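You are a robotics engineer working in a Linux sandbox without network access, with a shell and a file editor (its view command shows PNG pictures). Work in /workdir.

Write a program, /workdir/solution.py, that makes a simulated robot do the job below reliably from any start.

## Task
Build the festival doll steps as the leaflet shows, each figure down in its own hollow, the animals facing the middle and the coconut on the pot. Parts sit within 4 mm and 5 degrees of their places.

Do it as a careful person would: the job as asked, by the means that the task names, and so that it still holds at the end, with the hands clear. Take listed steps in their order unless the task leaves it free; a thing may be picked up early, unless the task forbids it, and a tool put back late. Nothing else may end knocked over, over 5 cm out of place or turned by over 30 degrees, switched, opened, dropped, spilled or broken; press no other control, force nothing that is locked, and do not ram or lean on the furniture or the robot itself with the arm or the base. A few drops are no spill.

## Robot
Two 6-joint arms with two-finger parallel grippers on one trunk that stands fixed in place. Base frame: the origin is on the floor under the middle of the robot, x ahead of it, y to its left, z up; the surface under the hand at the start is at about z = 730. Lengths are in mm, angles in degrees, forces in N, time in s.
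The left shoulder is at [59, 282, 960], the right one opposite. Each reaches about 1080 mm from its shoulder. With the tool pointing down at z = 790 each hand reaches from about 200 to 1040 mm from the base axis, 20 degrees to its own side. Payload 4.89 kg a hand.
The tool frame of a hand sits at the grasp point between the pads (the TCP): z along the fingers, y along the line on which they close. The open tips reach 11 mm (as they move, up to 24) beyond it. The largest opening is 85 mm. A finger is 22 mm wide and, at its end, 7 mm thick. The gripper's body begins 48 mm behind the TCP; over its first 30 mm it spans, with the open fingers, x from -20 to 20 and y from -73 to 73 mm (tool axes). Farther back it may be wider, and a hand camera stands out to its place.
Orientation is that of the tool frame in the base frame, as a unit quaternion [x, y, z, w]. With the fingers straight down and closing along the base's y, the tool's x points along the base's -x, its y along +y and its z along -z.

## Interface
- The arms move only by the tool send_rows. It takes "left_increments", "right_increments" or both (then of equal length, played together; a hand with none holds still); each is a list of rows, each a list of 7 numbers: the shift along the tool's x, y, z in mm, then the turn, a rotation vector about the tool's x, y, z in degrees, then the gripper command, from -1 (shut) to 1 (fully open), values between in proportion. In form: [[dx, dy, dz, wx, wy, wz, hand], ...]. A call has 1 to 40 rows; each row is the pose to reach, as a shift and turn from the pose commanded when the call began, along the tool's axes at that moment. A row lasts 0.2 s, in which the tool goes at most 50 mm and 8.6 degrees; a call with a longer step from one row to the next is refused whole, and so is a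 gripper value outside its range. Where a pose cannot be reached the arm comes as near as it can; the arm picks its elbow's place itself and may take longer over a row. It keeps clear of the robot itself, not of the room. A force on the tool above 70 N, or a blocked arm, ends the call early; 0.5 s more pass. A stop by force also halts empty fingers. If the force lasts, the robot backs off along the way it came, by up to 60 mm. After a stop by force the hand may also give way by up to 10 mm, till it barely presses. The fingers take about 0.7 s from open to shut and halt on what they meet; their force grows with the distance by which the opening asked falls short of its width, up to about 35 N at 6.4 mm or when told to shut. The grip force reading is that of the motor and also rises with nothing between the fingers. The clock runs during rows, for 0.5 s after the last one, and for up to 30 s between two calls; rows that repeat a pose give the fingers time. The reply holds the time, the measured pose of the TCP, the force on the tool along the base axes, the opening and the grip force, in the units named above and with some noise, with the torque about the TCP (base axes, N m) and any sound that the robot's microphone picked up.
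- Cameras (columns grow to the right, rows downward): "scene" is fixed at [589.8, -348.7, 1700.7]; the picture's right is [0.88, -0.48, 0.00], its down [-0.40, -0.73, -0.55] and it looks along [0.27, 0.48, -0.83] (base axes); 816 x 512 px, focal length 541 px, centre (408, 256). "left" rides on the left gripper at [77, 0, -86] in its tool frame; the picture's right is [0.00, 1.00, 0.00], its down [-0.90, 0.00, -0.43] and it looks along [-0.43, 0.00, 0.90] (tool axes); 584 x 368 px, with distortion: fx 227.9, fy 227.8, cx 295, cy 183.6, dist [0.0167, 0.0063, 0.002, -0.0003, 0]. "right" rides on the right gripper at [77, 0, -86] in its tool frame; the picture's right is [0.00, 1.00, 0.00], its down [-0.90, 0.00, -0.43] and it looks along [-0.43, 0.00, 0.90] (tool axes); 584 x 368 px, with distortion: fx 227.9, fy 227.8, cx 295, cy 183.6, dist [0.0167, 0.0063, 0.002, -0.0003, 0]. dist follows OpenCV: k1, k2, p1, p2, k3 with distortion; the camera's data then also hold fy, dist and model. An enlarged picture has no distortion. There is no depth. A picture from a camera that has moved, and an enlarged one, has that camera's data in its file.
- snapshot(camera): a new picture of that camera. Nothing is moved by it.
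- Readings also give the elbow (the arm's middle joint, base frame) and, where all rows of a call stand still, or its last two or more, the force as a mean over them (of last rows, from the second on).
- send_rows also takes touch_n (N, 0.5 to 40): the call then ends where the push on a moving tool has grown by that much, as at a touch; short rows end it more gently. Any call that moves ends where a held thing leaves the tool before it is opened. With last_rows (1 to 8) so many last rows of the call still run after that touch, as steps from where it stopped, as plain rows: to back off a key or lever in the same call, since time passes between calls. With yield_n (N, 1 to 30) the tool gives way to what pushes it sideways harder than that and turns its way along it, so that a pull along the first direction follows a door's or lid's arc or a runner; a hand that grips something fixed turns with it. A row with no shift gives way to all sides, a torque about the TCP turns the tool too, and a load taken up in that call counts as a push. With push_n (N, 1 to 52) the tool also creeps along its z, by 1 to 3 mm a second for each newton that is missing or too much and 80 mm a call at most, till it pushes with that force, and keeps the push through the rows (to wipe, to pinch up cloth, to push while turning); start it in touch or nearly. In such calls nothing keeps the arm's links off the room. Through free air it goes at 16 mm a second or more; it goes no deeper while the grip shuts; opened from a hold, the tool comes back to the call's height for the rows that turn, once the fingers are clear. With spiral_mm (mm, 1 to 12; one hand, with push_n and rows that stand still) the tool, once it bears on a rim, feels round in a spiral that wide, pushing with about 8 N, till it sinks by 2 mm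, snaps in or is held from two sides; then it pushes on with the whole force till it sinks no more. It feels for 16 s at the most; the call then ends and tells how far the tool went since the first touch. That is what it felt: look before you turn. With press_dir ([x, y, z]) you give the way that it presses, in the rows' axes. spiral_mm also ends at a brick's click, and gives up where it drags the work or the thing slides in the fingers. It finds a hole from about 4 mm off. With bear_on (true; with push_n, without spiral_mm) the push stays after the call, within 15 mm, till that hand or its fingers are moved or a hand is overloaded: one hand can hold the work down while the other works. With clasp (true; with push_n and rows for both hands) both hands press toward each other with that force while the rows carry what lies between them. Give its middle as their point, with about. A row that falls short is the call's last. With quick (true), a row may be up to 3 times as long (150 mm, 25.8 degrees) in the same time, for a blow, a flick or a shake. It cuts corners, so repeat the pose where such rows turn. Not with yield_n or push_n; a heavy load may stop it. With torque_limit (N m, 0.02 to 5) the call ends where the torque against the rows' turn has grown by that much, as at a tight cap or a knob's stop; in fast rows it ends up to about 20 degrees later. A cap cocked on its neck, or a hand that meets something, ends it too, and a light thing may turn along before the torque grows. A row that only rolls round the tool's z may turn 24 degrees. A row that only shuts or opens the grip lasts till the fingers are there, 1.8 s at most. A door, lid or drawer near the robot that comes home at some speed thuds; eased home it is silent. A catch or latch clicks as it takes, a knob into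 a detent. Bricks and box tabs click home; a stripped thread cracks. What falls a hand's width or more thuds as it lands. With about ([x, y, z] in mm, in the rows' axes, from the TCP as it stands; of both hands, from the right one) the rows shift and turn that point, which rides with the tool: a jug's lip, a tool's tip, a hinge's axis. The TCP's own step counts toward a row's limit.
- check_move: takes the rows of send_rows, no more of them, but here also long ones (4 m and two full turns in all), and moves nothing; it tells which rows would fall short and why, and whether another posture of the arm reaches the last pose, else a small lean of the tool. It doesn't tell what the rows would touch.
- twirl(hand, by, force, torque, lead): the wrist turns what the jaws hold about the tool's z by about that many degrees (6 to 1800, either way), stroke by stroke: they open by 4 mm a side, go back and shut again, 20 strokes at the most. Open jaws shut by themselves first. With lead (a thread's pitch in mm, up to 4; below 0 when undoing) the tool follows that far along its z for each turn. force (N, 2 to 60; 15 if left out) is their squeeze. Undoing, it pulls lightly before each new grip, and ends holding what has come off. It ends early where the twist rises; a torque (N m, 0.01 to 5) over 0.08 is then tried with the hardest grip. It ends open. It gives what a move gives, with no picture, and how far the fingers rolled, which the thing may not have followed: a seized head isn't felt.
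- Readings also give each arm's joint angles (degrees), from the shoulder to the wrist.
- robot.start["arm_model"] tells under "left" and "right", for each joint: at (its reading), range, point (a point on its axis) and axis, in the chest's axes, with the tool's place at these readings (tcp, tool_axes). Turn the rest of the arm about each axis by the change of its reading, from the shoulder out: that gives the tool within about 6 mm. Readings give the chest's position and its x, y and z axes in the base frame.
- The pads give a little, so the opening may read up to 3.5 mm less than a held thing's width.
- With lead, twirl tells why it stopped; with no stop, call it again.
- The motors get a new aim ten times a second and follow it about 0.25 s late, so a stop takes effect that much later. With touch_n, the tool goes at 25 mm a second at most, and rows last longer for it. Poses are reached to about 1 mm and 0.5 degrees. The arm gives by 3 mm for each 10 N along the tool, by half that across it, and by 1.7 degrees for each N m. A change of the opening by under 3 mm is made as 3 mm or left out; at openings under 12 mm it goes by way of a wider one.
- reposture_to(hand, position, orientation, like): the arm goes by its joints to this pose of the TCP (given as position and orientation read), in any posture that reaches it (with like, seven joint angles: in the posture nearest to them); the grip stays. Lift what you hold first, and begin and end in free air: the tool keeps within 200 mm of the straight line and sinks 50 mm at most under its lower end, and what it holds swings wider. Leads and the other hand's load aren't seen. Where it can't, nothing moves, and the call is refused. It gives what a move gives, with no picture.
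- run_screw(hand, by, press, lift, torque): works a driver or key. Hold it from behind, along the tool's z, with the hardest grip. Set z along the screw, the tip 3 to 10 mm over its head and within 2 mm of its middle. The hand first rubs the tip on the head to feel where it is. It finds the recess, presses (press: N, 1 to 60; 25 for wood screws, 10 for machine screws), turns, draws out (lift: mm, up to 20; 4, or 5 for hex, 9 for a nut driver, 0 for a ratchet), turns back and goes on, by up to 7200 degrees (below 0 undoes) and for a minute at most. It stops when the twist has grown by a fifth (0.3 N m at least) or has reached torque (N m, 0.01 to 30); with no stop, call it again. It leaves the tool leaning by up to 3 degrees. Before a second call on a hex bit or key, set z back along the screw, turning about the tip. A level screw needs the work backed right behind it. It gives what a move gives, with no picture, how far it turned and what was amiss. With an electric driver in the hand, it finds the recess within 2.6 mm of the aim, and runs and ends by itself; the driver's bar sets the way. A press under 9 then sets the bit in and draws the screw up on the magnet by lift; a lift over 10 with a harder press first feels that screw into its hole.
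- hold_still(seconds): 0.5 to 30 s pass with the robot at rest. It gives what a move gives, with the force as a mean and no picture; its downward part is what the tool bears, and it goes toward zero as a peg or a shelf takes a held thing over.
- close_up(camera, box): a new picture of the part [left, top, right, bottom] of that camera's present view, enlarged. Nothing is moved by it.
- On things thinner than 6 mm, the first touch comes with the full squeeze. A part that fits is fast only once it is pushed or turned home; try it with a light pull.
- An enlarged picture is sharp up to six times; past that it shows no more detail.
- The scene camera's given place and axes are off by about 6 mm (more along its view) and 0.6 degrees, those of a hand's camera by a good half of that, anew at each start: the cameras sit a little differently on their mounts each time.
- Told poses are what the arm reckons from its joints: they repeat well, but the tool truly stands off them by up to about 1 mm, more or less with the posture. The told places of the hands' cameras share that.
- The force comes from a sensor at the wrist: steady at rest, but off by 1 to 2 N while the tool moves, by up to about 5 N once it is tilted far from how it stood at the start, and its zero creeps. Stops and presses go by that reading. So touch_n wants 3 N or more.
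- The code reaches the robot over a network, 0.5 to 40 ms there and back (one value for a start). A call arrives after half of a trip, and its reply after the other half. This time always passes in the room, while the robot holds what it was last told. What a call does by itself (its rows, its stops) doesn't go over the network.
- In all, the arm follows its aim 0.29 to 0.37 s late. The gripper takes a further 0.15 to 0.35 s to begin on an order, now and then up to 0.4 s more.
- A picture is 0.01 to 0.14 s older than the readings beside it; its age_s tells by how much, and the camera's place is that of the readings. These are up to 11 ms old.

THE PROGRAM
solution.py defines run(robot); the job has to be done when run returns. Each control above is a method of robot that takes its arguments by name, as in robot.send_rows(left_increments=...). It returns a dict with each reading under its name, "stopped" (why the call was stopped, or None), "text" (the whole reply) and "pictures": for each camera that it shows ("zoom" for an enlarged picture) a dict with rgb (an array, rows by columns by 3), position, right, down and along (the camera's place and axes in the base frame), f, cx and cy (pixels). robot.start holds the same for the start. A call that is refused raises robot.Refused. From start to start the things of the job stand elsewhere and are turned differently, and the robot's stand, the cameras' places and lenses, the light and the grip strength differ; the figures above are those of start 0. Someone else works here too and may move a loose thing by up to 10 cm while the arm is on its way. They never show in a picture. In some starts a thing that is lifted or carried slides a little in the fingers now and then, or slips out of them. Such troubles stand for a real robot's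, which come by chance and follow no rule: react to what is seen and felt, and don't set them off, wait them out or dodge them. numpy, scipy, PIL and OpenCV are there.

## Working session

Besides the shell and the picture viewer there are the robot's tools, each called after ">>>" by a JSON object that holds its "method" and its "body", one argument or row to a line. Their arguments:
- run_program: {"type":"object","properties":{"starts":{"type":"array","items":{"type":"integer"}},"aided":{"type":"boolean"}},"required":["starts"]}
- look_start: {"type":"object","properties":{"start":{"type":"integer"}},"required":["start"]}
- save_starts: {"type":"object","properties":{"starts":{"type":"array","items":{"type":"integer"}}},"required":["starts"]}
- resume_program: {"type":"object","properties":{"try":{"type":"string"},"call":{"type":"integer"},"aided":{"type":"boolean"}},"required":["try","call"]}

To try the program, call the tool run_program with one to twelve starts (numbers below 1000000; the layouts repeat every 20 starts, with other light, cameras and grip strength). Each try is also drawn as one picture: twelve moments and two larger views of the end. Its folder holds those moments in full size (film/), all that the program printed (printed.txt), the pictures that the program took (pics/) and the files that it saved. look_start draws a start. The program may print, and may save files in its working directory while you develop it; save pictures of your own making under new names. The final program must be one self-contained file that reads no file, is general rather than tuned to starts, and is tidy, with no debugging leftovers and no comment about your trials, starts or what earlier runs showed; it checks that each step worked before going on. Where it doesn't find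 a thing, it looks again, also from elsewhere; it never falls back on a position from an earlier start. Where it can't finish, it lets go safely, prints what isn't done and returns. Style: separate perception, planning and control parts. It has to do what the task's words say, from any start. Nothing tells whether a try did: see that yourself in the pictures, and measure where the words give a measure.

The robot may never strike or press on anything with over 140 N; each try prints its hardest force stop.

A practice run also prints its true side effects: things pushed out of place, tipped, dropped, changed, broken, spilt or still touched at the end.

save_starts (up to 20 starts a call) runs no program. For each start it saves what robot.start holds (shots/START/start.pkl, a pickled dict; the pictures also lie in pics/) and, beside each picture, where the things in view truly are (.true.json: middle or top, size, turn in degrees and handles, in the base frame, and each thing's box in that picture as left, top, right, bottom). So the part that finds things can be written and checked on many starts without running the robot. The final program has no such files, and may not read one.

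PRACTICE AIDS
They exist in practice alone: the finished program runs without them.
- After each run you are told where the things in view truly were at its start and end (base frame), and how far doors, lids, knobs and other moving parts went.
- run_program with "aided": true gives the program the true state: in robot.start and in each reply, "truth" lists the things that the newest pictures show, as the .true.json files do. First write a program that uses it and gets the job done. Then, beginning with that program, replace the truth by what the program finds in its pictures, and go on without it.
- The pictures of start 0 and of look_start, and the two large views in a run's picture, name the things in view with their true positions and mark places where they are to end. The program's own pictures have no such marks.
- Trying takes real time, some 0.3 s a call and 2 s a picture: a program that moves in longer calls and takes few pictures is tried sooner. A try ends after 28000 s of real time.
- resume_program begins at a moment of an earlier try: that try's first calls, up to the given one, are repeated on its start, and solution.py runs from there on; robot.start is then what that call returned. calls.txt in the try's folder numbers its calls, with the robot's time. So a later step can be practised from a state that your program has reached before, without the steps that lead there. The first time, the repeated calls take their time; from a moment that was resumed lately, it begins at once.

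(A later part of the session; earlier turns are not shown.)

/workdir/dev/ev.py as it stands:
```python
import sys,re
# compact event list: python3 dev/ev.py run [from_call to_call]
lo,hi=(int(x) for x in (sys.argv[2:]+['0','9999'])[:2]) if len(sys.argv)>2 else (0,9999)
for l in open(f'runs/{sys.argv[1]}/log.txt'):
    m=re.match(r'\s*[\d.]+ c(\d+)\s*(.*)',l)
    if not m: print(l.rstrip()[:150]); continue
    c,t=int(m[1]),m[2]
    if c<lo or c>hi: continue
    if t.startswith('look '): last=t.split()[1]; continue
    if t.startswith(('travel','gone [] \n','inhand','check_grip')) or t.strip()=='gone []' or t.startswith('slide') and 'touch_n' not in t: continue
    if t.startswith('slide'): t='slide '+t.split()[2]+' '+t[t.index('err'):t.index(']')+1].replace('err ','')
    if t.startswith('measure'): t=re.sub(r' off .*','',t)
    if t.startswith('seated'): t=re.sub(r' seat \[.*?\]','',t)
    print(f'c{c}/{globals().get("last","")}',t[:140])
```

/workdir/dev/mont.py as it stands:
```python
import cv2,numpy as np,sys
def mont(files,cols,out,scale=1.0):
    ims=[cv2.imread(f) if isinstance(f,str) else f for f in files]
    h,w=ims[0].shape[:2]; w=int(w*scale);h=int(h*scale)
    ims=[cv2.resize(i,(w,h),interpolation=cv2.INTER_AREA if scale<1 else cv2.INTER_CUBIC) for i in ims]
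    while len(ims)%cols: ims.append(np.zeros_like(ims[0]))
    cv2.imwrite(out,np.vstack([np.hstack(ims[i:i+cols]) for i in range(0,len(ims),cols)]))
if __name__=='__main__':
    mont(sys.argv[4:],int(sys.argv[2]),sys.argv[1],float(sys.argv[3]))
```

```bash
cd /workdir; cat dev/stress.py; cat dev/hook.py; python3 dev/ev.py 018_start50 256 440 | cut -c1-150 | head -120
```

```text
# ---------------- DEV STRESS ----------------
_send = Hand.send
def _stress_send(h, poses, rest=2, **g):
    b = _S['b']
    if h.load and h.load.kind is not BASE and _S.get('carry') and _S.get('tag') not in _S.setdefault('rolled', set()) and len(poses) > 5:
        _S['rolled'].add(_S['tag'])
        rng = _S.setdefault('rng', np.random.default_rng(int(abs(h.robot.start['pictures']['scene']['rgb'].sum())) % 2**31))
        k = h.load.kind
        if rng.random() < (0.25 if k.is_figure else 0.25 if k is TREAD else 0.12):
            n = 1 + int(rng.random() * len(poses)); _log('PROVOKE', k.name, n, len(poses))
            _send(h, poses[:n], 0); t, h.load = h.load, None
            h.set_opening(h.width + 10); _send(h, [h.aim], 1); h.load = t; h.set_opening(0)
            _log('PROVOKE failed'); return _send(h, poses[n - 1:], rest, **g)
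    return _send(h, poses, rest, **g)
Hand.send = _stress_send
_travel = Hand.travel
def _stress_travel(h, c):
    _S['carry'] = 1
    try: return _travel(h, c)
    finally: _S['carry'] = 0
Hand.travel = _stress_travel


# ---------------- DEV HOOK ----------------
import time as _t, pickle as _pk, os as _os, traceback as _tb
_os.makedirs('ov', exist_ok=True)
_S = dict(t=0.0, n=0, calls=0, pend=[], truth=[], b=None, depth=0)
_LOG = open('log.txt', 'w')
def _log(*a):
    _LOG.write(f"{_S['t']:6.1f} c{_S['calls']:<4d}" + ' ' * _S['depth'] + ' '.join(str(x) for x in a) + '\n'); _LOG.flush()
def _p(T): return '(%.1f %.1f %.1f y%.1f l%.1f)' % (*T[:3, 3], heading(T), lean(T))
def _d(a, b): return '[' + ' '.join('%.1f' % v for v in np.r_[b[:3, 3] - a[:3, 3], untwist(b @ inverse(a))[3:]]) + ']'
def _flush():
    for n, v in _S['pend']:
        im = np.clip(v.rgb[..., ::-1] * (230 / np.percentile(v.rgb.max(2), 97)), 0, 255).astype('u1').copy()
        items = _S['b'].world.parts()
        for k, (s, T) in enumerate(items):
            u = v.project(carry(T, s.corners))
            if (u.max(0) < 0).any() or (u.min(0) > v.size).any(): continue
            i, _ = s.seen_edges(carry(inverse(T), v.eye)); P = carry(T, s.edge_points[i])
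            P = P[v.shows(P, items[:k] + items[k + 1:])]
            for u in v.project(P): cv2.circle(im, tuple(int(x) for x in (u * 16)), 18, (255, 0, 255), -1, cv2.LINE_AA, 4)
        cv2.putText(im, f'{n} {v.camera} {v.tag}', (3, 14), 0, 0.5, (0, 255, 255), 1, cv2.LINE_AA)
        cv2.imwrite(f'ov/{n:03d}.jpg', im)
    _S['pend'] = []
class _R:
    def __init__(s, r): s.r, s.start, s.Refused = r, r.start, r.Refused
    def __getattr__(s, name):
        def call(**kw):
            if name != 'close_up' and not _S.get('keep'): _flush()
            _S['calls'] += 1
            try: r = getattr(s.r, name)(**kw)
            except s.Refused as e: _log('REFUSED', name, e); raise
            _S['t'] = r.get('time', _S['t']); _S['truth'] = r.get('truth') or _S['truth']
            if r.get('stopped') and 'as much as was asked' not in r['stopped']: _log('STOPPED', r['stopped'])
            for line in r['text'].split('\n'):
                if any(w in line.lower() for w in ('sound', 'thud', 'click', 'heard')): _log('TEXT', line[:200])
            if 'left_contact_force' in r: _S['last'] = r
            return r
        return call
def _state():
    b = _S['b']; W = b.world
    return dict(things=[(t.kind.name, t.pose.copy()) for t in W.things], places=[W.things.index(p.thing) if p.thing in W.things else None for p in W.places],
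                corr=dict(b.eyes.corrections), gains=dict(b.eyes.gains), blocks=[p for _, p in W.fixtures[1:]], calls=_S['calls'],
                hands={n: (h.pose, h.joints, h.width, h.opening, W.things.index(h.load) if h.load else None, h.grasp and (h.grasp.pose, h.grasp.width, h.grasp.back, h.grasp.cost, h.grasp.play)) for n, h in b.hands.items()})
def _wrap(cls, name, before=None, after=None, nest=False):
    f = getattr(cls, name, None)
    if f is None: return
    def g(*a, **k):
        x = before(*a, **k) if before else None
        _S['depth'] += nest
        try: r = f(*a, **k)
        except Trouble as e:
            if nest and not hasattr(e, 'logged'): e.logged = 1; _log('TROUBLE', name, e)
            raise
        finally: _S['depth'] -= nest
        if after: after(r, x, *a, **k)
        return r
    setattr(cls, name, g)
def _look(v, x, s, camera, *a, **k):
    _S['n'] += 1; v.tag = _S.get('tag', ''); _S['pend'].append((_S['n'], v)); _log('look', _S['n'], camera, 'f%.0f' % v.focal)
    _pk.dump(dict(rgb=v.rgb.astype('u1'), told=v.told, f=v.focal, c=v.centre, camera=camera, state=_state()), open(f"ov/{_S['n']:03d}.pkl", 'wb'))
def _true(t):
    m = t.middle; c = [x for x in _S['truth'] if t.kind.name in x['name'] and np.linalg.norm(np.array(x['centre']) - m) < 25]
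    return 'true' + str((np.array(c[0]['centre']) - m).round(1)) + 'y%s' % c[0].get('yaw') if c else ''
def _fill(s, place):
    if _S.get('tag') == place.name: return
    _S['tag'] = place.name; _log('==== FILL', place.name, 'cpu%.0f' % _t.process_time()); _pk.dump(_state(), open(f"ov/state_{_S['calls']:04d}.pkl", 'wb'))
def _tool(T): z = T[:3, 2]; return '(%.0f %.0f %.0f t%.0f a%.0f)' % (*T[:3, 3], np.degrees(np.arccos(min(1, -z[2]))), np.degrees(np.arctan2(z[1], z[0])))
_wrap(Perception, 'look', after=_look)
_wrap(Perception, 'match', after=lambda r, x, s, kind, *a, **k: _S.update(m0=_S.get('m'), m=r and round(r, 2)))
_wrap(Perception, 'refit', after=lambda r, x, *a, **k: _S.update(m=round(r[0], 2)))
_wrap(Perception, 'locate_held', lambda s, h, v: h.load.pose, lambda r, x, s, h, v: _log('inhand', r, _S.get('m'), _d(x, h.load.pose)))
_wrap(Hand, 'check_grip', lambda h: _log('check_grip w%.1f/%.1f' % (h.width, h.grasp.width)))
_wrap(Perception, 'calibrate', after=lambda r, x, s, c, v: _log('calib', c, r, untwist(s.corrections[c]).round(2), s.gains[c].round(2), _p(s.world.base.pose)))
def _disc(r, x, s, kinds, v, *a, **k):
    for t in s.world.things[x:]: _log('discover', t.kind.name, _p(t.pose), '%.2f' % (s.match(t, v) or 0), _true(t))
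    if s.world.missing(kinds): _log('MISSING', [k.name for k in s.world.missing(kinds)])
_wrap(Perception, 'discover', lambda s, *a, **k: len(s.world.things), _disc)
_wrap(Perception, 'locate', lambda s, t, *a, **k: t.pose, lambda r, x, s, t, *a, **k: _log('locate', t.kind.name, r, _S.get('m'), _d(x, t.pose), _p(t.pose), _true(t)))
_wrap(Perception, 'measure', lambda s, h, p, *a, **k: (h.load.pose, s.world.seat(p)), lambda r, x, s, h, p, *a, **k: _log('measure', [int(v) for v in r], _S.get('m0'), _S.get('m'), 'held', _d(x[0], h.load.pose), 'seat', _d(x[1], s.world.seat(p)), 'off', _d(s.world.nearest_seat(p, h.load.pose), h.load.pose)))
_wrap(Perception, 'locate_placed', lambda s, p, *a, **k: (p.thing, s.world.seat(p)), lambda r, x, s, p, *a, **k: _log('seated', p.name, r, _S.get('m'), 'seat', _d(x[1], s.world.seat(p)), 'off', _d(s.world.nearest_seat(p, x[0].pose), x[0].pose), _true(x[0])))
_wrap(Hand, 'close_on', after=lambda r, x, h, t, g: _log('close', r, 'w%.1f/%.1f' % (h.width, g.width), _S['last'][h.name + '_contact_force']))
_wrap(Hand, 'travel', after=lambda r, x, h, c: _log('travel', h.name, len(c), _tool(h.pose), 'e%.0f' % h.joints[2], 'err%.1f' % apart(h.arm.tool(c[-1])[0], h.pose)[0]))
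_wrap(Hand, 'slide', after=lambda r, x, h, *a, **k: _log('slide', h.name, r, k or '', 'err', _d(a[-1][0], h.pose), 'F', _S['last'][h.name + '_contact_force'], 'w%.1f' % h.width))
_wrap(Builder, 'advance', _fill, nest=True)
_wrap(Builder, 'reach_for', lambda s, h, t, g: _log('reach', h.name, t.kind.name, _tool(t.pose @ g.pose), 'w', g.width, 'g%.1f' % g.cost), nest=True)
for _n in ('put', 'hand_over', 'set_down', 'search', 'draw_base_near', 'survey', 'inspect', 'set_aside', 'withdraw', 'examine'):
    _wrap(Builder, _n, (lambda n: lambda *a, **k: _log(n))(_n), nest=True)
_wrap(Builder, 'insert', after=lambda r, x, *a, **k: _log('insert', r))
_init = Builder.__init__
def _binit(s, r): _init(s, r); _S['b'] = s
Builder.__init__ = _binit
_run = run
def run(robot):
    w0 = _t.time()
    try: _run(_R(robot))
    except Exception: _log(_tb.format_exc()); print(_tb.format_exc()[-600:])
    _flush(); _pk.dump(_state(), open('ov/state_end.pkl', 'wb'))
    print('sim %.0f cpu %.0f wall %.0f calls %d pics %d MB %d' % (_S['t'], _t.process_time(), _t.time() - w0, _S['calls'], _S['n'], __import__('resource').getrusage(0).ru_maxrss // 1000))
def _gone(r, x, s, views, middle, reach):
    L = [(t, s.match(t, views) and colour_support(*t.part, views, s.world.parts([t]))) for t in s.world.all(*PARTS) if np.linalg.norm(t.middle - middle) < reach + t.kind.shape.radius]
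    _log('gone', [t.kind.name for t in r], ' '.join('%s%s' % (t.kind.name[:3], m and round(m, 2)) for t, m in L if m is not None and m < 0.55))
_wrap(Perception, 'gone', after=_gone)
c256/102 seated right parrot True 0.53 off [0.2 0.1 0.2 0.1 0.4 0.1] true[-0.5 -0.3 -1.5]y-95.0
c256/102 ==== FILL coconut cpu180
c256/102 reach left coconut (691 -206 775 t0 a22) w 26.6 g1.0
c259/103 locate coconut True 0.71 [-0.1 1.2 1.0 -0.0 0.1 1.3] (690.6 -204.3 740.3 y5.9 l0.1) 
c261/104 slide True [0.5 -0.4 -0.8 0.1 -0.1 -0.2]
c262/104 close True w25.9/26.6 [0.1, 0.6, -0.5]
c263/104 put
c263/104 PROVOKE coconut 5 17
c265/104 TEXT heard: thud
c268/104 TROUBLE put the coconut slipped out of the fingers
c268/104 search
c279/112 MISSING ['base']
c279/112 discover coconut (756.8 -52.9 760.1 y41.3 l124.1) 0.54 
c279/112 examine
c287/116 discover coconut (756.6 -52.6 760.8 y-87.8 l124.8) 0.48 
c287/116 reach right coconut (742 -42 772 t20 a-66) w 26.6 g10.9
c290/117 locate coconut True 0.49 [-0.1 -0.3 -1.5 1.5 0.2 -2.1] (756.5 -53.0 759.3 y-90.0 l124.0) 
c291/118 gone ['lamp'] lam0.0
c291/118 TROUBLE reach_for the lamp is not where it was
c291/118 search
c301/126 MISSING ['base']
c301/126 discover lamp (733.6 -146.8 739.2 y163.0 l0.4) 0.65 
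c301/126 examine
c309/130 discover lamp (733.3 -147.3 739.0 y-78.7 l0.3) 0.63 
c309/130 reach right coconut (743 -50 771 t7 a33) w 26.6 g12.8
c312/131 locate coconut True 0.44 [0.2 0.9 0.6 -1.8 1.0 3.2] (756.7 -52.1 759.9 y-87.4 l123.7) 
c314/132 slide True [0.1 0.0 0.1 0.2 0.0 -0.1]
c315/132 close True w26.4/26.6 [0.3, -0.3, 0.8]
c316/132 set_down
c320/133 slide False [0.3 -0.4 8.9 0.3 -0.2 -0.0]
c322/133 reach left coconut (812 5 771 t11 a112) w 26.6 g6.6
c325/134 locate coconut True 0.62 [0.4 4.9 -2.0 -9.2 -8.4 -2.8] (802.1 25.0 753.1 y33.8 l87.9) 
c326/135 gone [] ele0.52
c327/135 slide True [0.1 -0.1 0.7 0.1 0.1 0.2]
c328/135 close True w26.9/26.6 [0.3, 0.0, -0.6]
c329/135 put
c333/137 measure [1, 1] 0.37 0.41 held [2.9 0.9 1.2 -0.6 -0.2 1.4] seat [0.8 0.5 0.3 0.1 0.5 0.3]
c334/137 slide False [0.1 0.3 10.5 -0.3 -0.3 -0.1]
c335/137 insert False
c338/139 measure [1, 1] 0.32 0.42 held [0.0 0.0 0.3 0.3 -0.2 -0.7] seat [-0.2 -0.2 0.0 0.0 0.1 -0.1]
c339/139 slide False [0.1 0.1 10.6 0.1 -0.1 -0.1]
c340/139 insert False
c343/141 measure [1, 1] 0.29 0.44 held [-0.8 0.1 -0.1 0.2 0.3 0.9] seat [0.2 0.2 0.0 -0.2 -0.1 0.0]
c344/141 slide False [-0.5 0.1 10.3 -0.2 -0.3 -0.0]
c345/141 insert False
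c348/143 measure [1, 1] 0.36 0.43 held [1.3 -0.1 0.6 -0.4 -0.2 -0.7] seat [0.2 -0.3 0.2 0.1 -0.2 0.1]
c349/143 slide False [-0.4 0.2 11.1 0.2 0.1 -0.1]
c350/143 insert False
c350/143 inspect
c352/144 seated left side True None off [2.1 2.0 0.6 0.5 0.0 0.2] true[-1.9 -0.4 -1. ]y-5.0
c353/145 seated right side True 0.61 off [0.6 -0.1 -0.2 -0.1 -0.1 0.0] true[-1.  -0.1  0.1]y-5.0
c354/146 seated arch True 0.4 off [0.6 0.3 -0.6 0.3 -0.0 -0.6] true[ 0.2  1.  -2. ]y-95.0
c355/147 seated apron True None off [-1.1 -0.2 -1.7 -0.7 0.3 0.7] true[1.3 0.6 1.3]y-95.0
c356/148 seated low tread True 0.55 off [-0.3 0.1 -1.0 0.4 -0.4 0.4] true[-0.1  0.7 -0.8]y-95.0
c357/149 seated middle tread True 0.77 off [1.0 0.7 -2.3 0.4 0.0 0.4] true[-0.1 -0.2  0.1]y-95.0
c358/150 seated top tread True 0.64 off [0.2 -0.2 -1.3 -0.1 -0.2 -0.1] true[ 0.1  0.2 -1.1]y-95.0
c359/151 seated pot True None off [-0.2 0.0 0.7 0.5 -0.2 -1.4] true[ 0.6  0.3 -1.9]y-123.0
c360/152 seated left parrot True 0.44 off [-1.0 -1.2 0.7 -0.1 0.1 -2.1] true[ 0.8  0.2 -1.4]y85.0
c361/153 seated right parrot True None off [-0.4 -0.1 0.6 0.2 0.2 0.3] true[ 0.8  0.3 -1.3]y-95.0
c361/153 TROUBLE put the coconut does not go into its place
c361/153 set_down
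c365/154 slide False [0.1 -0.1 8.8 0.3 -0.2 0.2]
c367/154 reach left coconut (707 456 770 t21 a60) w 26.6 g5.2
c369/155 locate coconut True 0.61 [-0.2 4.0 -2.6 -13.6 5.2 1.0] (715.2 479.9 752.4 y-23.4 l85.9) 
c371/156 slide True [-0.1 -0.3 -0.2 0.1 0.3 0.0]
c372/156 close True w25.9/26.6 [0.2, -0.4, -0.1]
c373/156 set_down
c376/157 slide False [0.3 0.0 9.6 -0.1 -0.0 -0.2]
c378/157 reach left coconut (706 454 769 t30 a63) w 26.6 g4.0
c380/158 locate coconut True 0.72 [0.2 3.2 -3.3 -13.3 4.7 0.7] (715.8 479.0 752.3 y-23.9 l85.9) 
c382/159 slide True [0.2 0.3 -0.3 0.2 -0.1 -0.0]
c383/159 close True w26.4/26.6 [0.6, -0.4, -0.7]
c384/159 STOPPED stopped in row 3 (left hand): the held thing left the tool; the commanded pose is now the measured one
c385/159 TROUBLE advance the coconut slipped out of the fingers
c385/159 search
c395/167 MISSING ['base']
c395/167 discover coconut (748.8 454.6 750.9 y150.4 l86.6) 0.70 
c395/167 examine
c404/171 discover coconut (748.6 454.6 751.4 y149.8 l86.7) 0.59 
c404/171 reach left coconut (738 441 771 t9 a18) w 26.6 g5.2
c407/172 locate coconut True 0.56 [0.1 0.1 0.5 0.1 -0.3 0.5] (748.7 454.7 751.9 y150.1 l86.9) 
c409/173 slide True [-0.3 0.1 0.6 -0.1 0.0 -0.2]
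c410/173 close True w26.9/26.6 [0.4, 0.7, -0.7]
c411/173 set_down
c414/174 slide False [-0.2 -0.4 9.8 -0.0 -0.1 -0.2]
c416/174 reach left coconut (705 453 769 t30 a62) w 26.6 g4.0
c418/175 locate coconut True 0.74 [5.8 0.8 -3.5 -12.4 6.7 0.8] (721.0 476.2 752.4 y160.4 l86.1) 
c420/176 slide True [-0.1 -0.1 -0.3 0.2 0.1 -0.4]
c421/176 close True w25.9/26.6 [0.1, 0.2, -0.8]
c422/176 set_down
c425/177 slide False [0.4 0.2 10.1 -0.0 -0.1 0.1]
c427/177 reach left coconut (706 454 770 t30 a63) w 26.6 g4.0
c429/178 locate coconut True 0.75 [1.2 2.5 -3.7 -13.1 5.8 -0.9] (716.8 478.5 752.5 y159.4 l85.8) 
c431/179 slide True [0.6 0.2 0.3 0.1 0.1 -0.0]
c432/179 close True w25.9/26.6 [0.2, 0.6, -0.6]
c433/179 set_down
c436/180 slide False [0.7 -0.1 9.8 0.2 -0.1 -0.3]
c438/180 ==== FILL tower cpu335
c438/180 reach left tower (880 -48 784 t21 a-4) w 21 g0.3
c440/181 locate tower True 0.63 [1.8 0.7 0.2 -0.3 -0.1 -0.3] (888.3 -47.2 739.1 y173.4 l0.9) true[-0.8 -0.6 -1.6]y-97.0
```

```bash
cd /workdir; grep -n "PROVOKE\|TROUBLE" runs/018_start56/log.txt | cut -c1-140 | head -50; echo; grep -n "PROVOKE\|TROUBLE" runs/018_start53/log.txt | cut -c1-140 | head -24
```

```text
87: 125.0 c52    PROVOKE side 9 18
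89: 133.3 c57    TROUBLE put the side slipped out of the fingers
202: 310.4 c132   PROVOKE apron 15 18
205: 319.9 c137   TROUBLE put the apron slipped out of the fingers
345: 537.1 c229   PROVOKE parrot 15 18
349: 541.9 c231   TROUBLE put the parrot slipped out of the fingers
397: 634.8 c262   TROUBLE reach_for the basket is not where it was
449: 758.3 c302   TROUBLE reach_for the parrot was not gripped
535: 918.6 c360   TROUBLE put the tower slipped out of the fingers
611:1085.3 c413   TROUBLE put the tower has slid too far in the fingers
668:1203.3 c450   PROVOKE elephant 9 19
671:1212.2 c455   TROUBLE put the elephant slipped out of the fingers
768:1391.6 c520   TROUBLE put the drum slipped out of the fingers
814:1476.0 c551   TROUBLE put the tread is not where it was
852:1643.5 c576   TROUBLE reach_for the lamp is not where it was

265: 343.5 c167   PROVOKE parrot 18 21
267: 354.0 c172   TROUBLE put the parrot slipped out of the fingers
401: 554.0 c261   PROVOKE elephant 16 19
404: 564.0 c266   TROUBLE put the elephant slipped out of the fingers
524: 807.4 c350   PROVOKE drum 2 13
526: 814.5 c355   TROUBLE put the drum slipped out of the fingers
621: 989.7 c416   PROVOKE basket 21 25
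624:1003.6 c421   TROUBLE put the basket slipped out of the fingers
737:1289.4 c507   TROUBLE search the basket could not be found again
738:1289.4 c507  TROUBLE advance no basket is left
739:1289.4 c507  TROUBLE advance no basket is left
740:1289.4 c507  TROUBLE advance no basket is left
741:1289.4 c507  TROUBLE advance no basket is left
742:1289.4 c507  TROUBLE advance no basket is left
743:1289.4 c507  TROUBLE advance no basket is left
744:1289.4 c507  TROUBLE advance no basket is left
745:1289.4 c507  TROUBLE advance no basket is left
746:1289.4 c507  TROUBLE advance no basket is left
747:1289.4 c507  TROUBLE advance no basket is left
748:1289.4 c507  TROUBLE advance no basket is left
749:1289.4 c507  TROUBLE advance no basket is left
750:1289.4 c507  TROUBLE advance no basket is left
751:1289.4 c507  TROUBLE advance no basket is left
752:1289.4 c507  TROUBLE advance no basket is left
```

```bash
cd /workdir; cat src/d_vision.py
```

```text
# =============================================================================
# Perception: laying the models onto pictures
# =============================================================================

# Each colour is a stretch in the plane of log(red / green) and log(blue / green), with its
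# width, and a range of log brightness.
COLOURS = {
    "beige": ((0.05, -0.15), (0.10, -0.21), 0.07, (-0.8, 1)),
    "pale": ((0.20, -0.31), (0.34, -0.46), 0.07, (-1.2, 1)),
    "wood": ((0.22, -0.32), (0.42, -0.62), 0.08, (-2, 1)),
    "brown": ((0.26, -0.24), (0.45, -0.38), 0.07, (-2, -0.5)),
    "gold": ((0.15, -0.68), (0.42, -0.95), 0.15, (-2, 1)),
    "yellow": ((0.12, -0.58), (0.25, -1.20), 0.12, (-1.4, 1)),
    "orange": ((0.40, -0.48), (0.65, -0.80), 0.15, (-1.2, 1)),
    "red": ((0.55, -0.10), (1.60, -0.23), 0.14, (-2, 1)),
    "green": ((-0.30, -0.40), (-0.95, -0.90), 0.17, (-2, 1)),
    "teal": ((-0.35, 0.02), (-1.10, 0.08), 0.10, (-2, 1)),
    "blue": ((-0.15, 0.30), (-0.60, 0.65), 0.14, (-2, 1)),
    "purple": ((0.22, 0.28), (0.50, 0.85), 0.14, (-2, 1)),
    "grey": ((0.00, 0.06), (0.10, -0.06), 0.07, (-1.7, -0.25)),
    "white": ((0.00, 0.00), (0.04, -0.08), 0.06, (-0.7, 1)),
    "pink": ((0.22, -0.03), (0.45, -0.03), 0.08, (-1.2, 1)),
    "dark": ((0.00, 0.00), (0.00, -0.02), 0.10, (-3, -0.3)),
}
BASE_TINT = np.array([1.37, 1.0, 0.60])
DIRECTIONS = 8
FACES, HALO, EDGES = 44, 20, 72
SIGHTS = spiral(160)


class View:
    """A picture, the place of its camera and the parts of the robot that may stand in its way."""

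    def __init__(self, camera, picture, correction, gains, robot_parts):
        u, _, v = np.linalg.svd(np.array([picture["right"], picture["down"], picture["along"]]).T)
        self.camera = camera
        self.told = frame(u @ v, picture["position"])
        self.pose = self.told @ correction
        self.focal, self.centre = picture["f"], np.array([picture["cx"], picture["cy"]]) - 0.5
        self.rgb = np.asarray(picture["rgb"], np.uint8)
        self.size = np.array(self.rgb.shape[1::-1])
        self.robot_parts = robot_parts
        self.smooth = cv2.GaussianBlur(self.rgb * np.asarray(gains, np.float32), (0, 0), 0.8)
        self.smooth /= np.percentile(self.smooth[::4, ::4].max(2), 90) + 1
        self.tones = np.log(self.smooth + np.float32(0.3))
        self.fresh, self.atlases = 1, {}

    @property
    def eye(self):
        return self.pose[:3, 3]

    def project(self, points, pose=None):
        local = carry(inverse(self.pose if pose is None else pose), points)
        return self.centre + self.focal * local[..., :2] / np.maximum(local[..., 2:], 1.0)

    def scale(self, points):
        """Pixels to the mm at these points."""
        return self.focal / np.maximum((points - self.eye) @ self.pose[:3, 2], 1.0)

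    def gradients(self, points, normals):
        """How fast the points' pixels move along the normals as the points shift."""
        inward = -dot(normals, self.project(points) - self.centre) / self.focal
        return self.scale(points)[:, None] * np.c_[normals, inward] @ self.pose[:3, :3].T

    def shows(self, points, others=()):
        pixels = self.project(points)
        shown = ((pixels > 3) & (pixels < self.size - 4)).all(1)
        parts = [*self.robot_parts, *others]
        if shown.any() and parts:
            middles = np.array([pose[:3, :3] @ solids.middle + pose[:3, 3] for solids, pose in parts])
            low, high = points[shown].min(0), points[shown].max(0)
            misses = off_line(middles, self.eye, (low + high) / 2) - np.linalg.norm(high - low) / 2
            for k, (solids, pose) in enumerate(parts):
                if misses[k] < solids.radius:
                    local, skin = inverse(pose), -1.0 if k < len(self.robot_parts) else 0.3
                    shown[shown] = ~solids.hides(carry(local, points[shown]), carry(local, self.eye), skin)
        return shown

    def read(self, image, pixels):
        return cv2.remap(image, pixels.astype(np.float32), None, cv2.INTER_LINEAR)

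    def colours(self):
        """For each colour, how well each pixel agrees with it, in per cent."""
        red, green, blue = np.log(self.smooth + np.float32(0.08)).transpose(2, 0, 1)
        u, v, light = red - green, blue - green, (red + green + blue) / 3
        maps = []
        for (u0, v0), (u1, v1), width, (darkest, brightest) in COLOURS.values():
            du, dv = u1 - u0, v1 - v0
            share = np.clip(((u - u0) * du + (v - v0) * dv) / (du * du + dv * dv), 0, 1)
            off = ((u - u0 - share * du) ** 2 + (v - v0 - share * dv) ** 2) / width ** 2
            maps.append(100.5 * np.exp(-0.5 * (off + ((light - np.clip(light, darkest, brightest)) / 0.2) ** 2)))
        return np.array(maps, np.uint8)

    def discount(self, parts):
        """Marks the edges that known things explain, so that searches pass over them."""
        self.fresh, self.atlases = np.ones(self.rgb.shape[:2], np.uint8), {}
        for k, (shape, pose) in enumerate(parts):
            points = carry(pose, shape.edge_points[shape.seen_edges(carry(inverse(pose), self.eye))[0]])
            points = points[self.shows(points, parts[:k] + parts[k + 1:])]
            for (u, v), scale in zip(self.project(points), self.scale(points)):
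                cv2.circle(self.fresh, (round(u), round(v)), round(1 + 0.6 * shape.spacing * scale), 0, -1)

    def atlas(self, slack):
        """The colour maps, then maps of the edges of each direction, all forgiving this many pixels."""
        if slack not in self.atlases:
            gx, gy = (cv2.Sobel(self.tones, cv2.CV_32F, *order, scale=0.25) for order in ((1, 0), (0, 1)))
            xx, yy, xy = (gx * gx).sum(2), (gy * gy).sum(2), (gx * gy).sum(2)
            strength = (xx + yy) / (xx + yy + 0.12 ** 2) * self.fresh
            disc = cv2.getStructuringElement(cv2.MORPH_ELLIPSE, (2 * slack - 1, 2 * slack - 1))
            maps = [cv2.blur(colour, (slack | 1, slack | 1)) for colour in self.colours]
            for angle in np.arange(DIRECTIONS) * 2 * np.pi / DIRECTIONS:
                agree = ((xx - yy) * float(np.cos(angle)) + 2 * xy * float(np.sin(angle))) / (xx + yy + 1e-9)
                edges = cv2.GaussianBlur(cv2.dilate(strength * np.maximum(agree, 0) ** 2, disc), (0, 0), 0.4 * slack)
                maps.append(100 * edges - 50 * cv2.blur(edges, (8 * slack + 1, 8 * slack + 1)))
            stride = (slack + 1) // 2
            atlas = np.array([layer[::stride, ::stride].astype(np.int8) for layer in maps])
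            atlas[:, [0, -1]] = atlas[:, :, [0, -1]] = 0
            self.atlases[slack] = atlas, stride
        return self.atlases[slack]

    def edge_offsets(self, pixels, normals, reach):
        """How far along each normal the likeliest edge lies, and how clear it is (0 to 1)."""
        steps = np.arange(-np.ceil(reach.max()) - 1.5, np.ceil(reach.max()) + 1.6, 0.5)
        line = pixels[:, None] + steps[:, None] * normals[:, None]
        sideways = 1.5 * normals[:, None, ::-1] * (1, -1)
        profile = sum(self.read(self.tones, line + k * sideways) for k in (-1, 0, 1)) / 3
        slope = np.linalg.norm(profile[:, 4:] - profile[:, :-4], axis=2)
        before, peak, after = slope[:, :-2], slope[:, 1:-1], slope[:, 2:]
        where = steps[3:-3] + 0.25 * (before - after) / np.minimum(before - 2 * peak + after, -1e-6)
        crest = (peak >= before) & (peak > after) & (np.abs(where) < reach[:, None])
        clarity = np.where(crest, peak ** 2 / (peak ** 2 + 0.07 ** 2), 0)
        best = (clarity * np.sqrt(peak) * np.exp(-np.minimum((where / reach[:, None]) ** 2, 1))).argmax(1)[:, None]
        return np.take_along_axis(where, best, 1)[:, 0], np.take_along_axis(clarity, best, 1)[:, 0]


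@dataclass
class Guess:
    """Shapes that move as one, and how far they may be off along and about the axes of a pivot."""
    parts: list
    pivot: np.ndarray
    spread: tuple
    step: np.ndarray = field(default_factory=lambda: np.zeros(6))

    @property
    def motion(self):
        return self.pivot @ twist(self.step) @ inverse(self.pivot)

    @property
    def pose(self):
        return self.motion @ self.parts[0][1]

    def placed(self):
        return [(shape, self.motion @ pose) for shape, pose in self.parts]


Edges = collections.namedtuple("Edges", "points normals outward found offsets clarity")


def edges_in_view(view, shape, pose, others, reach):
    """The shape's edge points that show, with what the picture has near them, or None."""
    index, _ = shape.seen_edges(carry(inverse(pose), view.eye))
    index = index[view.shows(carry(pose, shape.edge_points[index]), others)]
    points = carry(pose, shape.edge_points[index])
    pixels = view.project(points)
    run = view.project(points + shape.edge_tangents[index] @ pose[:3, :3].T) - pixels
    broadside = np.linalg.norm(run, axis=1) > 0.25 * view.scale(points)
    index, points, pixels, normals = index[broadside], points[broadside], pixels[broadside], unit(run[broadside, ::-1] * (1, -1))
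    if not len(points):
        return None
    offsets, clarity = view.edge_offsets(pixels, normals, np.clip(reach * view.scale(points), 1.5, 30))
    outward = np.sign(dot(view.gradients(points, normals), shape.edge_normals[index].sum(1) @ pose[:3, :3].T))
    return Edges(points, normals, outward, pixels + offsets[:, None] * normals, offsets, clarity)


def leverage(pivot, points, gradients):
    """How the misfits change as the points shift along and turn about the pivot's axes."""
    return np.c_[gradients @ pivot[:3, :3], np.radians(np.cross(points - pivot[:3, 3], gradients) @ pivot[:3, :3])]


def fit(guesses, views, others=(), reaches=(3.0, 1.5, 0.8), loose_cameras=None):
    """Moves the guesses (and loose cameras, given with their spreads) till the edges agree with the pictures.
    A thin board may look a little swollen or shrunk, so its thickness tells little of its distance."""
    loose_cameras = loose_cameras or {}
    cameras = {name: np.zeros(6) for name in loose_cameras}
    steps = [guess.step for guess in guesses] + list(cameras.values())
    stiffness = np.concatenate([guess.spread for guess in guesses] + list(loose_cameras.values())) ** -2.0
    first_poses = [view.pose for view in views]
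    for reach in reaches:
        placed = [(k, part) for k, guess in enumerate(guesses) for part in guess.placed()]
        matches = []
        for view, (k, part) in itertools.product(views, placed):
            if edges := edges_in_view(view, *part, [p for _, p in placed if p is not part] + list(others), reach):
                matches.append((view, k, carry(inverse(guesses[k].motion), edges.points), edges, part[0]))
        for _ in range(4):
            normal, pull = np.diag(stiffness), stiffness * np.concatenate(steps)
            for view, k, points, edges, shape in matches:
                points = carry(guesses[k].motion, points)
                misfit = dot(view.project(points) - edges.found, edges.normals)
                scale, gradients = view.scale(points), view.gradients(points, edges.normals)
                jacobian = np.zeros((len(points), len(stiffness)))
                jacobian[:, 6 * k:6 * k + 6] = leverage(guesses[k].pivot @ shift(*guesses[k].step[:3]), points, gradients)
                if view.camera in cameras:
                    j = 6 * (len(guesses) + list(cameras).index(view.camera))
                    jacobian[:, j:j + 6] = -leverage(view.pose, points, gradients)
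                noise = np.hypot(0.2, shape.tolerance * scale)
                outlier = np.maximum(1.5 * noise, 0.3 * (reach - 0.8) * scale)
                weight = edges.clarity / (1 + (misfit / outlier) ** 2) / noise ** 2 * min(0.25, 40 / len(points))
                swelling = edges.outward[:, None] * np.c_[0.15 * scale, np.full(len(points), 0.4)] * shape.is_thin
                weighted, swollen = weight[:, None] * jacobian, weight[:, None] * swelling
                weighted -= swollen @ np.linalg.solve(np.eye(2) + swelling.T @ swollen, swelling.T @ weighted)
                normal += weighted.T @ jacobian
                pull += weighted.T @ misfit
            for step, change in zip(steps, np.linalg.solve(normal, pull).reshape(-1, 6)):
                step -= change
            for view, pose in zip(views, first_poses):
                if view.camera in cameras:
                    view.pose = pose @ twist(cameras[view.camera])
    return cameras


def edge_support(shape, pose, views, others=()):
    """The share of the shape's edges that the pictures bear out, along its worst axis, and the length in view."""
    found, total = np.zeros(3), np.full(3, 1e-6)
    for view in views:
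        if edges := edges_in_view(view, shape, pose, others, 3 * shape.tolerance):
            slack = np.hypot(0.8, 2 * shape.tolerance * view.scale(edges.points))
            weights = (unit(view.gradients(edges.points, edges.normals)) @ pose[:3, :3]) ** 2
            found += (edges.clarity * np.exp(-0.5 * (edges.offsets / slack) ** 2)) @ weights
            total += weights.sum(0)
    blend = max(0.02, 6 / total.sum())
    return ((found + blend * found.sum()) / (total + blend * total.sum())).min(), total.sum() * shape.spacing


@functools.cache
def channels_of(shape):
    return np.array([list(COLOURS).index(name) for name in shape.face_colours])


def colour_support(shape, pose, views, others=()):
    """The share of the shape's surface in view that has its colour."""
    found, count = 0.0, 0
    for view in views:
        eye = carry(inverse(pose), view.eye)
        facing = np.cumsum(np.maximum(dot(shape.face_normals, unit(eye - shape.face_points)), 0))
        some = np.searchsorted(facing, (np.arange(2 * FACES) + 0.5) / (2 * FACES) * facing[-1])
        points, channels = carry(pose, shape.face_points[some]), channels_of(shape)[some]
        shown = view.shows(points, others) & ~shape.hides(shape.face_points[some], eye)
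        column, row = view.project(points[shown]).round().astype(int).T
        found += np.sqrt(view.colours[channels[shown], row, column] / 100).sum()
        count += shown.sum()
    return found / max(count, 1)


@functools.cache
def stencil(shape, index):
    """What to expect from one side: points on faces, just outside and on edges; the colours of the
    first two sorts, and the directions of the edges."""
    rng = np.random.default_rng(0)
    eye = shape.middle + SIGHTS[index] * (300 + shape.radius)
    channel = channels_of(shape)
    facing = np.maximum(dot(shape.face_normals, unit(eye - shape.face_points)), 0) + 1e-6
    faces = rng.choice(len(facing), 2 * FACES, p=facing / facing.sum())
    faces = faces[np.argsort(shape.hides(shape.face_points[faces], eye), kind="stable")[:FACES]]
    edges, outline = shape.seen_edges(eye)
    sight = unit(eye - shape.edge_points[edges])
    sideways = np.cross(shape.edge_tangents[edges], sight)
    length = np.linalg.norm(sideways, axis=1)
    rim = rng.choice(len(edges), 2 * HALO, p=length * outline / np.sum(length * outline))
    outward = unit(sideways[rim]) * np.sign(dot(sideways[rim], shape.edge_normals[edges[rim]].sum(1)))[:, None]
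    halo = shape.edge_points[edges[rim]] + (2.5 + 0.05 * shape.radius) * outward
    halo = halo[np.argsort(shape.hides(halo - 100 * sight[rim], eye), kind="stable")[:HALO]]
    nearest = np.linalg.norm(np.cross(halo[:, None] - shape.face_points[faces], SIGHTS[index]), axis=2).argmin(1)
    telling = length[:, None] * (unit(sideways) ** 2 + 0.02)
    edges = edges[np.searchsorted(np.cumsum((telling / telling.sum(0)).mean(1)), (np.arange(EDGES) + 0.5) / EDGES)]
    return (np.vstack([shape.face_points[faces], halo, shape.edge_points[edges]]).astype(np.float32),
            np.r_[channel[faces], channel[faces][nearest]].astype(np.int32), shape.edge_tangents[edges].astype(np.float32))


def rate(shape, views, poses, slack):
    """Scores many poses of a shape at once, forgiving `slack` mm."""
    weights = np.repeat((0.5 / FACES, -0.3 / HALO, 1 / EDGES), (FACES, HALO, EDGES)).astype(np.float32) / 100
    middles = poses[:, :3, :3] @ shape.middle + poses[:, :3, 3]
    total, count = np.zeros((2, len(poses)))
    for view in views:
        pixels, scale = view.project(middles), view.scale(middles)
        share = np.clip(np.minimum(pixels, view.size - pixels).min(1) / np.minimum(shape.radius * scale, 80), 0, 1)
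        inside = np.flatnonzero(share > 0.2)
        if not len(inside):
            continue
        wanted = slack * np.median(scale[inside])
        atlas, stride = view.atlas(min((2, 3, 5, 8, 13), key=lambda size: abs(np.log(size / wanted))))
        height, width = atlas.shape[1:]
        focal, (u0, v0) = np.float32(view.focal / stride), np.float32(view.centre / stride + 0.5)
        for some in np.array_split(inside, len(inside) // 2000 + 1):
            local = (inverse(view.pose) @ poses[some]).astype(np.float32)
            rotation, origin = local[:, :3, :3], local[:, :3, 3:]
            sides, which = np.unique(((-(origin * rotation).sum(1) - shape.middle) @ SIGHTS.T).argmax(1), return_inverse=True)
            points, colours, tangents = (np.array(column)[which] for column in zip(*(stencil(shape, int(k)) for k in sides)))
            x, y, z = (rotation @ points.transpose(0, 2, 1) + origin).transpose(1, 0, 2)
            dx, dy, dz = (rotation @ tangents.transpose(0, 2, 1)).transpose(1, 0, 2)
            x, y = x / np.maximum(z, 1), y / np.maximum(z, 1)
            angle = np.arctan2(dx - x[:, -EDGES:] * dz, y[:, -EDGES:] * dz - dy)
            channel = np.c_[colours, len(COLOURS) + np.rint(angle * np.float32(DIRECTIONS / np.pi)).astype(np.int32) % DIRECTIONS]
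            column = np.clip(x * focal + u0, 0, width - 1).astype(np.int32)
            row = np.clip(y * focal + v0, 0, height - 1).astype(np.int32)
            total[some] += share[some] * (atlas.take((channel * height + row) * width + column) @ weights)
            count[some] += share[some]
    return total / np.maximum(count, 1)


def colour_evidence(shape, views, points):
    """How much the pictures show the shape's colours about each of the points."""
    names, shares = np.unique(shape.face_colours, return_counts=True)
    total, count = np.zeros((2, len(points)))
    for view in views:
        size = 2 * round(min(0.4 * shape.radius, 20) * np.median(view.scale(points))) + 1
        evidence = sum(np.sqrt(share * cv2.blur(view.colours[list(COLOURS).index(name)], (size, size)).astype(np.float32))
                       for name, share in zip(names, (shares / shares.sum()).tolist()))
        inside = view.shows(points)
        column, row = view.project(points[inside]).round().astype(int).T
        total[inside] += evidence[row, column]
        count[inside] += 1
    return total / np.maximum(count, 1)


def best_poses(kind, views, poses, slack, freedom, count, axes=np.eye(3)):
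    """Breeds the best few distinct poses from those given. `freedom` weighs shifts along and turns about the axes."""
    shape, rng = kind.shape, np.random.default_rng(0)
    for fineness, kept in ((1, 30), (0.7, 14), (0.5, 7), (0.35, 4), (0.25, 2), (0.2, 1)):
        poses = poses[np.argsort(-rate(shape, views, poses, slack * fineness))[:600 * count]]
        sideways = poses[:, :3, 1] * {1: 1, 2: np.sign(poses[:, :3, 1] @ (0.6, 0.8, 0))[:, None]}.get(kind.fold, 0)
        marks = np.c_[poses[:, :3, :3] @ shape.middle + poses[:, :3, 3], 0.7 * shape.radius * sideways, 25 * poses[:, :3, 2]]
        alive, chosen = np.ones(len(poses), bool), []
        while alive.any() and len(chosen) < kept * count:
            chosen.append(alive.argmax())
            alive &= np.linalg.norm(marks - marks[chosen[-1]], axis=1) > 2.2 * slack
        poses = np.repeat(poses[chosen], 12 * np.count_nonzero(freedom), axis=0)
        steps = rng.normal(size=(len(poses), 6)) * freedom * rng.uniform(0.2, 0.9, (len(poses), 1)) * slack * fineness
        steps[::len(poses) // len(chosen)] = 0
        middles = poses[:, :3, :3] @ shape.middle + poses[:, :3, 3] + steps[:, :3] @ axes.T
        spins = np.einsum("nij,ni->nj", poses[:, :3, :3], steps[:, 3:] @ axes.T)
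        spins /= np.linalg.norm(np.cross(unit(spins)[:, None], np.diag(shape.extent)), axis=(1, 2))[:, None] + 1e-9
        poses[:, :3, :3] = poses[:, :3, :3] @ Rotation.from_rotvec(spins).as_matrix()
        poses[:, :3, 3] = middles - poses[:, :3, :3] @ shape.middle
    return poses[::len(poses) // len(chosen)]
```

```bash
cd /workdir; python3 dev/ev.py 018_start56 505 900 | cut -c1-150 | head -90
```

```text
c506/210 measure [1, 1] 0.56 0.53 held [-0.2 0.3 0.5 0.3 0.0 -0.0] seat [0.1 0.1 -0.1 -0.1 0.0 -0.0]
c507/210 slide False [-0.3 -0.2 6.3 -0.1 -0.2 -0.3]
c507/210 insert True
c511/212 seated right elephant True 0.54 off [-0.1 -0.2 -0.1 0.5 0.1 0.4] true[ 0.4 -0.7 -0.9]y-91.0
c511/212 ==== FILL drum cpu464
c511/212 reach left drum (720 -40 780 t0 a102) w 32 g0.0
c514/213 locate drum True 0.69 [-0.0 -0.0 -1.0 -0.1 -0.1 -2.1] (719.8 -39.9 738.5 y-168.8 l0.3) true[ 0.2 -0.  -0.5]y-83.0
c516/214 slide True [0.1 -0.4 0.9 -0.0 -0.0 -0.2]
c517/214 close True w31.9/32.0 [-0.2, -0.1, 0.1]
c518/214 put
c519/214 STOPPED stopped in row 8 (left hand): the held thing left the tool; the commanded pose is now the measured one
c519/214 TEXT heard: thud
c520/214 TROUBLE put the drum slipped out of the fingers
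c520/214 search
c530/222 MISSING ['base']
c530/222 discover drum (697.8 -29.9 739.2 y-103.4 l0.4) 0.59 true[ 0.4 -0.1 -1.3]y-89.0
c530/222 examine
c539/226 discover drum (697.8 -29.9 739.5 y-66.3 l0.5) 0.54 true[ 0.4 -0.1 -1.6]y-89.0
c539/226 reach left drum (697 -30 780 t1 a19) w 32 g0.0
c542/227 locate drum True 0.67 [-0.1 -0.0 -0.4 -0.0 0.1 2.7] (697.8 -29.9 739.1 y-63.6 l0.4) true[ 0.4 -0.  -1.1]y-89.0
c544/228 slide True [0.4 0.0 0.2 0.2 0.0 0.2]
c545/228 close True w31.9/32.0 [1.0, -0.6, 1.4]
c546/228 put
c548/229 measure [1, 0] 0.59 0.1 held [-0.2 -0.2 0.1 -0.1 0.2 0.9] seat [0.5 0.3 -0.6 0.2 0.2 0.1]
c551/231 measure [1, 0] 0.61 0.17 held [0.1 -0.3 0.2 -0.1 -0.3 -0.8] seat [0.0 -0.0 0.0 0.0 -0.0 -0.0]
c551/231 TROUBLE put the tread is not where it was
c551/231 ==== FILL low tread cpu508
c551/231 search
c555/233 gone ['apron'] arc0.51 sid0.18 apr0.15
c555/233 discover tread (743.7 226.1 778.3 y178.7 l0.4) 0.56 true[ 0.3 -0.2 -0.8]y-91.0
c555/233 discover apron (730.3 226.5 777.2 y178.5 l179.0) 0.36 true[-0.6 -1.3  0.3]y-91.0
c555/233 examine
c562/236 discover tread (743.9 226.6 778.5 y178.6 l0.2) 0.49 true[ 0.1 -0.6 -1. ]y-91.0
c562/236 examine
c569/239 discover apron (730.8 225.9 778.2 y178.6 l179.2) 0.41 true[-0.6 -0.8 -0.7]y-91.0
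c569/239 ==== FILL apron cpu618
c569/239 set_aside
c569/239 set_down
c572/240 slide False [0.7 0.2 9.7 -0.0 0.1 0.1]
c574/240 reach left lamp (738 428 785 t0 a-26) w 26 g0.0
c576/241 locate lamp False 0.02 [0.0 0.0 0.0 -0.0 -0.0 0.0] (737.9 427.6 737.9 y0.2 l0.3) 
c576/241 TROUBLE reach_for the lamp is not where it was
c576/241 search
c587/249 gone [] apr0.44
c587/249 discover lamp (793.2 440.0 738.6 y137.6 l0.4) 0.67 
c587/249 examine
c596/253 discover lamp (792.9 440.1 738.9 y149.0 l0.2) 0.68 
c596/253 reach left lamp (793 440 786 t0 a-145) w 26 g0.0
c598/254 locate lamp True 0.79 [-0.3 0.1 -0.5 0.1 -0.1 1.8] (792.6 440.2 738.4 y150.8 l0.2) 
c600/255 slide True [0.8 0.6 -0.0 0.0 0.2 -0.3]
c601/255 close True w25.7/26.0 [-0.2, -0.5, 0.3]
c602/255 set_aside
c602/255 set_down
c605/256 slide False [0.1 0.1 8.4 -0.0 -0.1 0.2]
c607/256 reach left lamp (738 428 785 t0 a-4) w 26 g0.0
c609/257 locate lamp True 0.69 [-0.1 -0.0 -0.1 -0.1 -0.0 1.8] (737.6 428.3 738.1 y2.0 l0.2) 
c611/258 slide True [-0.1 -0.1 -0.1 0.1 -0.0 -0.2]
c612/258 close True w25.7/26.0 [-0.2, -0.5, 0.2]
c613/258 set_aside
c613/258 set_down
c616/259 slide False [0.4 -0.2 8.1 0.1 -0.2 0.1]
c618/259 reach left lamp (738 428 785 t0 a19) w 26 g0.0
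c620/260 locate lamp True 0.7 [0.1 -0.1 0.1 -0.1 0.0 1.1] (738.2 428.1 738.0 y1.2 l0.2) 
c622/261 slide True [-0.4 -0.1 0.1 0.1 0.0 -0.0]
c623/261 close True w25.7/26.0 [-0.6, -0.3, 0.3]
c624/261 set_aside
c624/261 set_down
c627/262 slide False [0.2 0.1 8.4 -0.1 0.2 -0.2]
c629/262 reach left lamp (738 428 785 t0 a-157) w 26 g0.0
c631/263 locate lamp True 0.7 [-0.1 -0.0 -0.3 -0.0 -0.1 1.5] (737.5 428.3 737.9 y1.3 l0.2) 
c633/264 slide True [-0.2 0.2 -0.5 0.1 -0.1 -0.2]
c634/264 close True w25.7/26.0 [0.0, -0.4, 1.0]
c635/264 set_aside
c635/264 set_down
c638/265 slide False [-0.1 0.6 8.1 -0.0 0.2 0.2]
c640/265 reach left lamp (737 429 785 t0 a-167) w 26 g0.0
c642/266 locate lamp True 0.7 [-0.1 -0.2 -0.1 -0.1 -0.1 2.1] (737.2 428.5 737.8 y2.2 l0.1) 
c644/267 slide True [0.0 -0.3 -0.6 0.1 -0.0 -0.1]
c645/267 close True w25.7/26.0 [-0.7, -0.3, 1.2]
c646/267 set_aside
c646/267 set_down
c649/268 slide False [0.2 -0.2 8.2 -0.0 -0.1 0.0]
c651/268 reach left lamp (738 428 785 t0 a-8) w 26 g0.0
c653/269 locate lamp True 0.7 [-0.5 0.0 -0.0 -0.1 -0.0 1.6] (737.4 428.1 738.0 y1.6 l0.1) 
c655/270 slide True [-0.0 0.3 -0.0 0.2 -0.1 -0.1]
c656/270 close True w25.7/26.0 [-0.3, -1.0, 0.9]
c657/270 set_aside
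c657/270 set_down
c660/271 slide False [0.2 -0.3 8.2 0.2 0.3 0.1]
c662/271 inspect
```

```bash
cd /workdir; python3 dev/mont.py view/a.png 3 0.9 runs/018_start56/ov/{212,229,230,231,232,233}.jpg; grep -n "c54[6-9]\|c55[0-5]" runs/018_start56/log.txt | cut -c1-200
```

```text
803:1466.3 c546  slide left True  err [0.3 0.1 0.3 0.2 0.0 0.2] F [0.2, -0.6, -0.1] w31.9
804:1466.3 c546  put
805:1470.5 c547   travel left 3 (734 226 843 t0 a-34) e85 err0.8
806:1470.5 c548   look 229 left f319
807:1470.5 c548   inhand True 0.58 [-0.2 -0.1 0.1 -0.1 0.3 0.4]
808:1470.5 c548   measure [1, 0] 0.59 0.1 held [-0.2 -0.2 0.1 -0.1 0.2 0.9] seat [0.5 0.3 -0.6 0.2 0.2 0.1] off [-9.5 0.4 19.0 -0.4 0.1 0.9]
809:1476.0 c549   travel right 2 (633 102 972 t35 a48) e93 err0.9
810:1476.0 c550   look 230 left f320
811:1476.0 c551   look 231 right f757
812:1476.0 c551   inhand True 0.61 [0.2 -0.3 -0.1 -0.1 -0.2 -0.2]
813:1476.0 c551   measure [1, 0] 0.61 0.17 held [0.1 -0.3 0.2 -0.1 -0.3 -0.8] seat [0.0 -0.0 0.0 0.0 -0.0 -0.0] off [-9.4 0.2 19.1 -0.5 -0.1 0.1]
814:1476.0 c551   TROUBLE put the tread is not where it was
815:1476.0 c551 ==== FILL low tread cpu508
816:1476.0 c551  search
817:1480.9 c552   travel right 2 (633 121 979 t21 a43) e79 err1.1
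818:1480.9 c553   look 232 right f347
819:1483.8 c554   travel right 2 (750 99 993 t15 a94) e41 err1.0
820:1483.8 c555   look 233 right f447
821:1483.8 c555   gone ['apron'] arc0.51 sid0.18 apr0.15
822:1483.8 c555   discover tread (743.7 226.1 778.3 y178.7 l0.4) 0.56 true[ 0.3 -0.2 -0.8]y-91.0
823:1483.8 c555   discover apron (730.3 226.5 777.2 y178.5 l179.0) 0.36 true[-0.6 -1.3  0.3]y-91.0
824:1483.8 c555   examine
```

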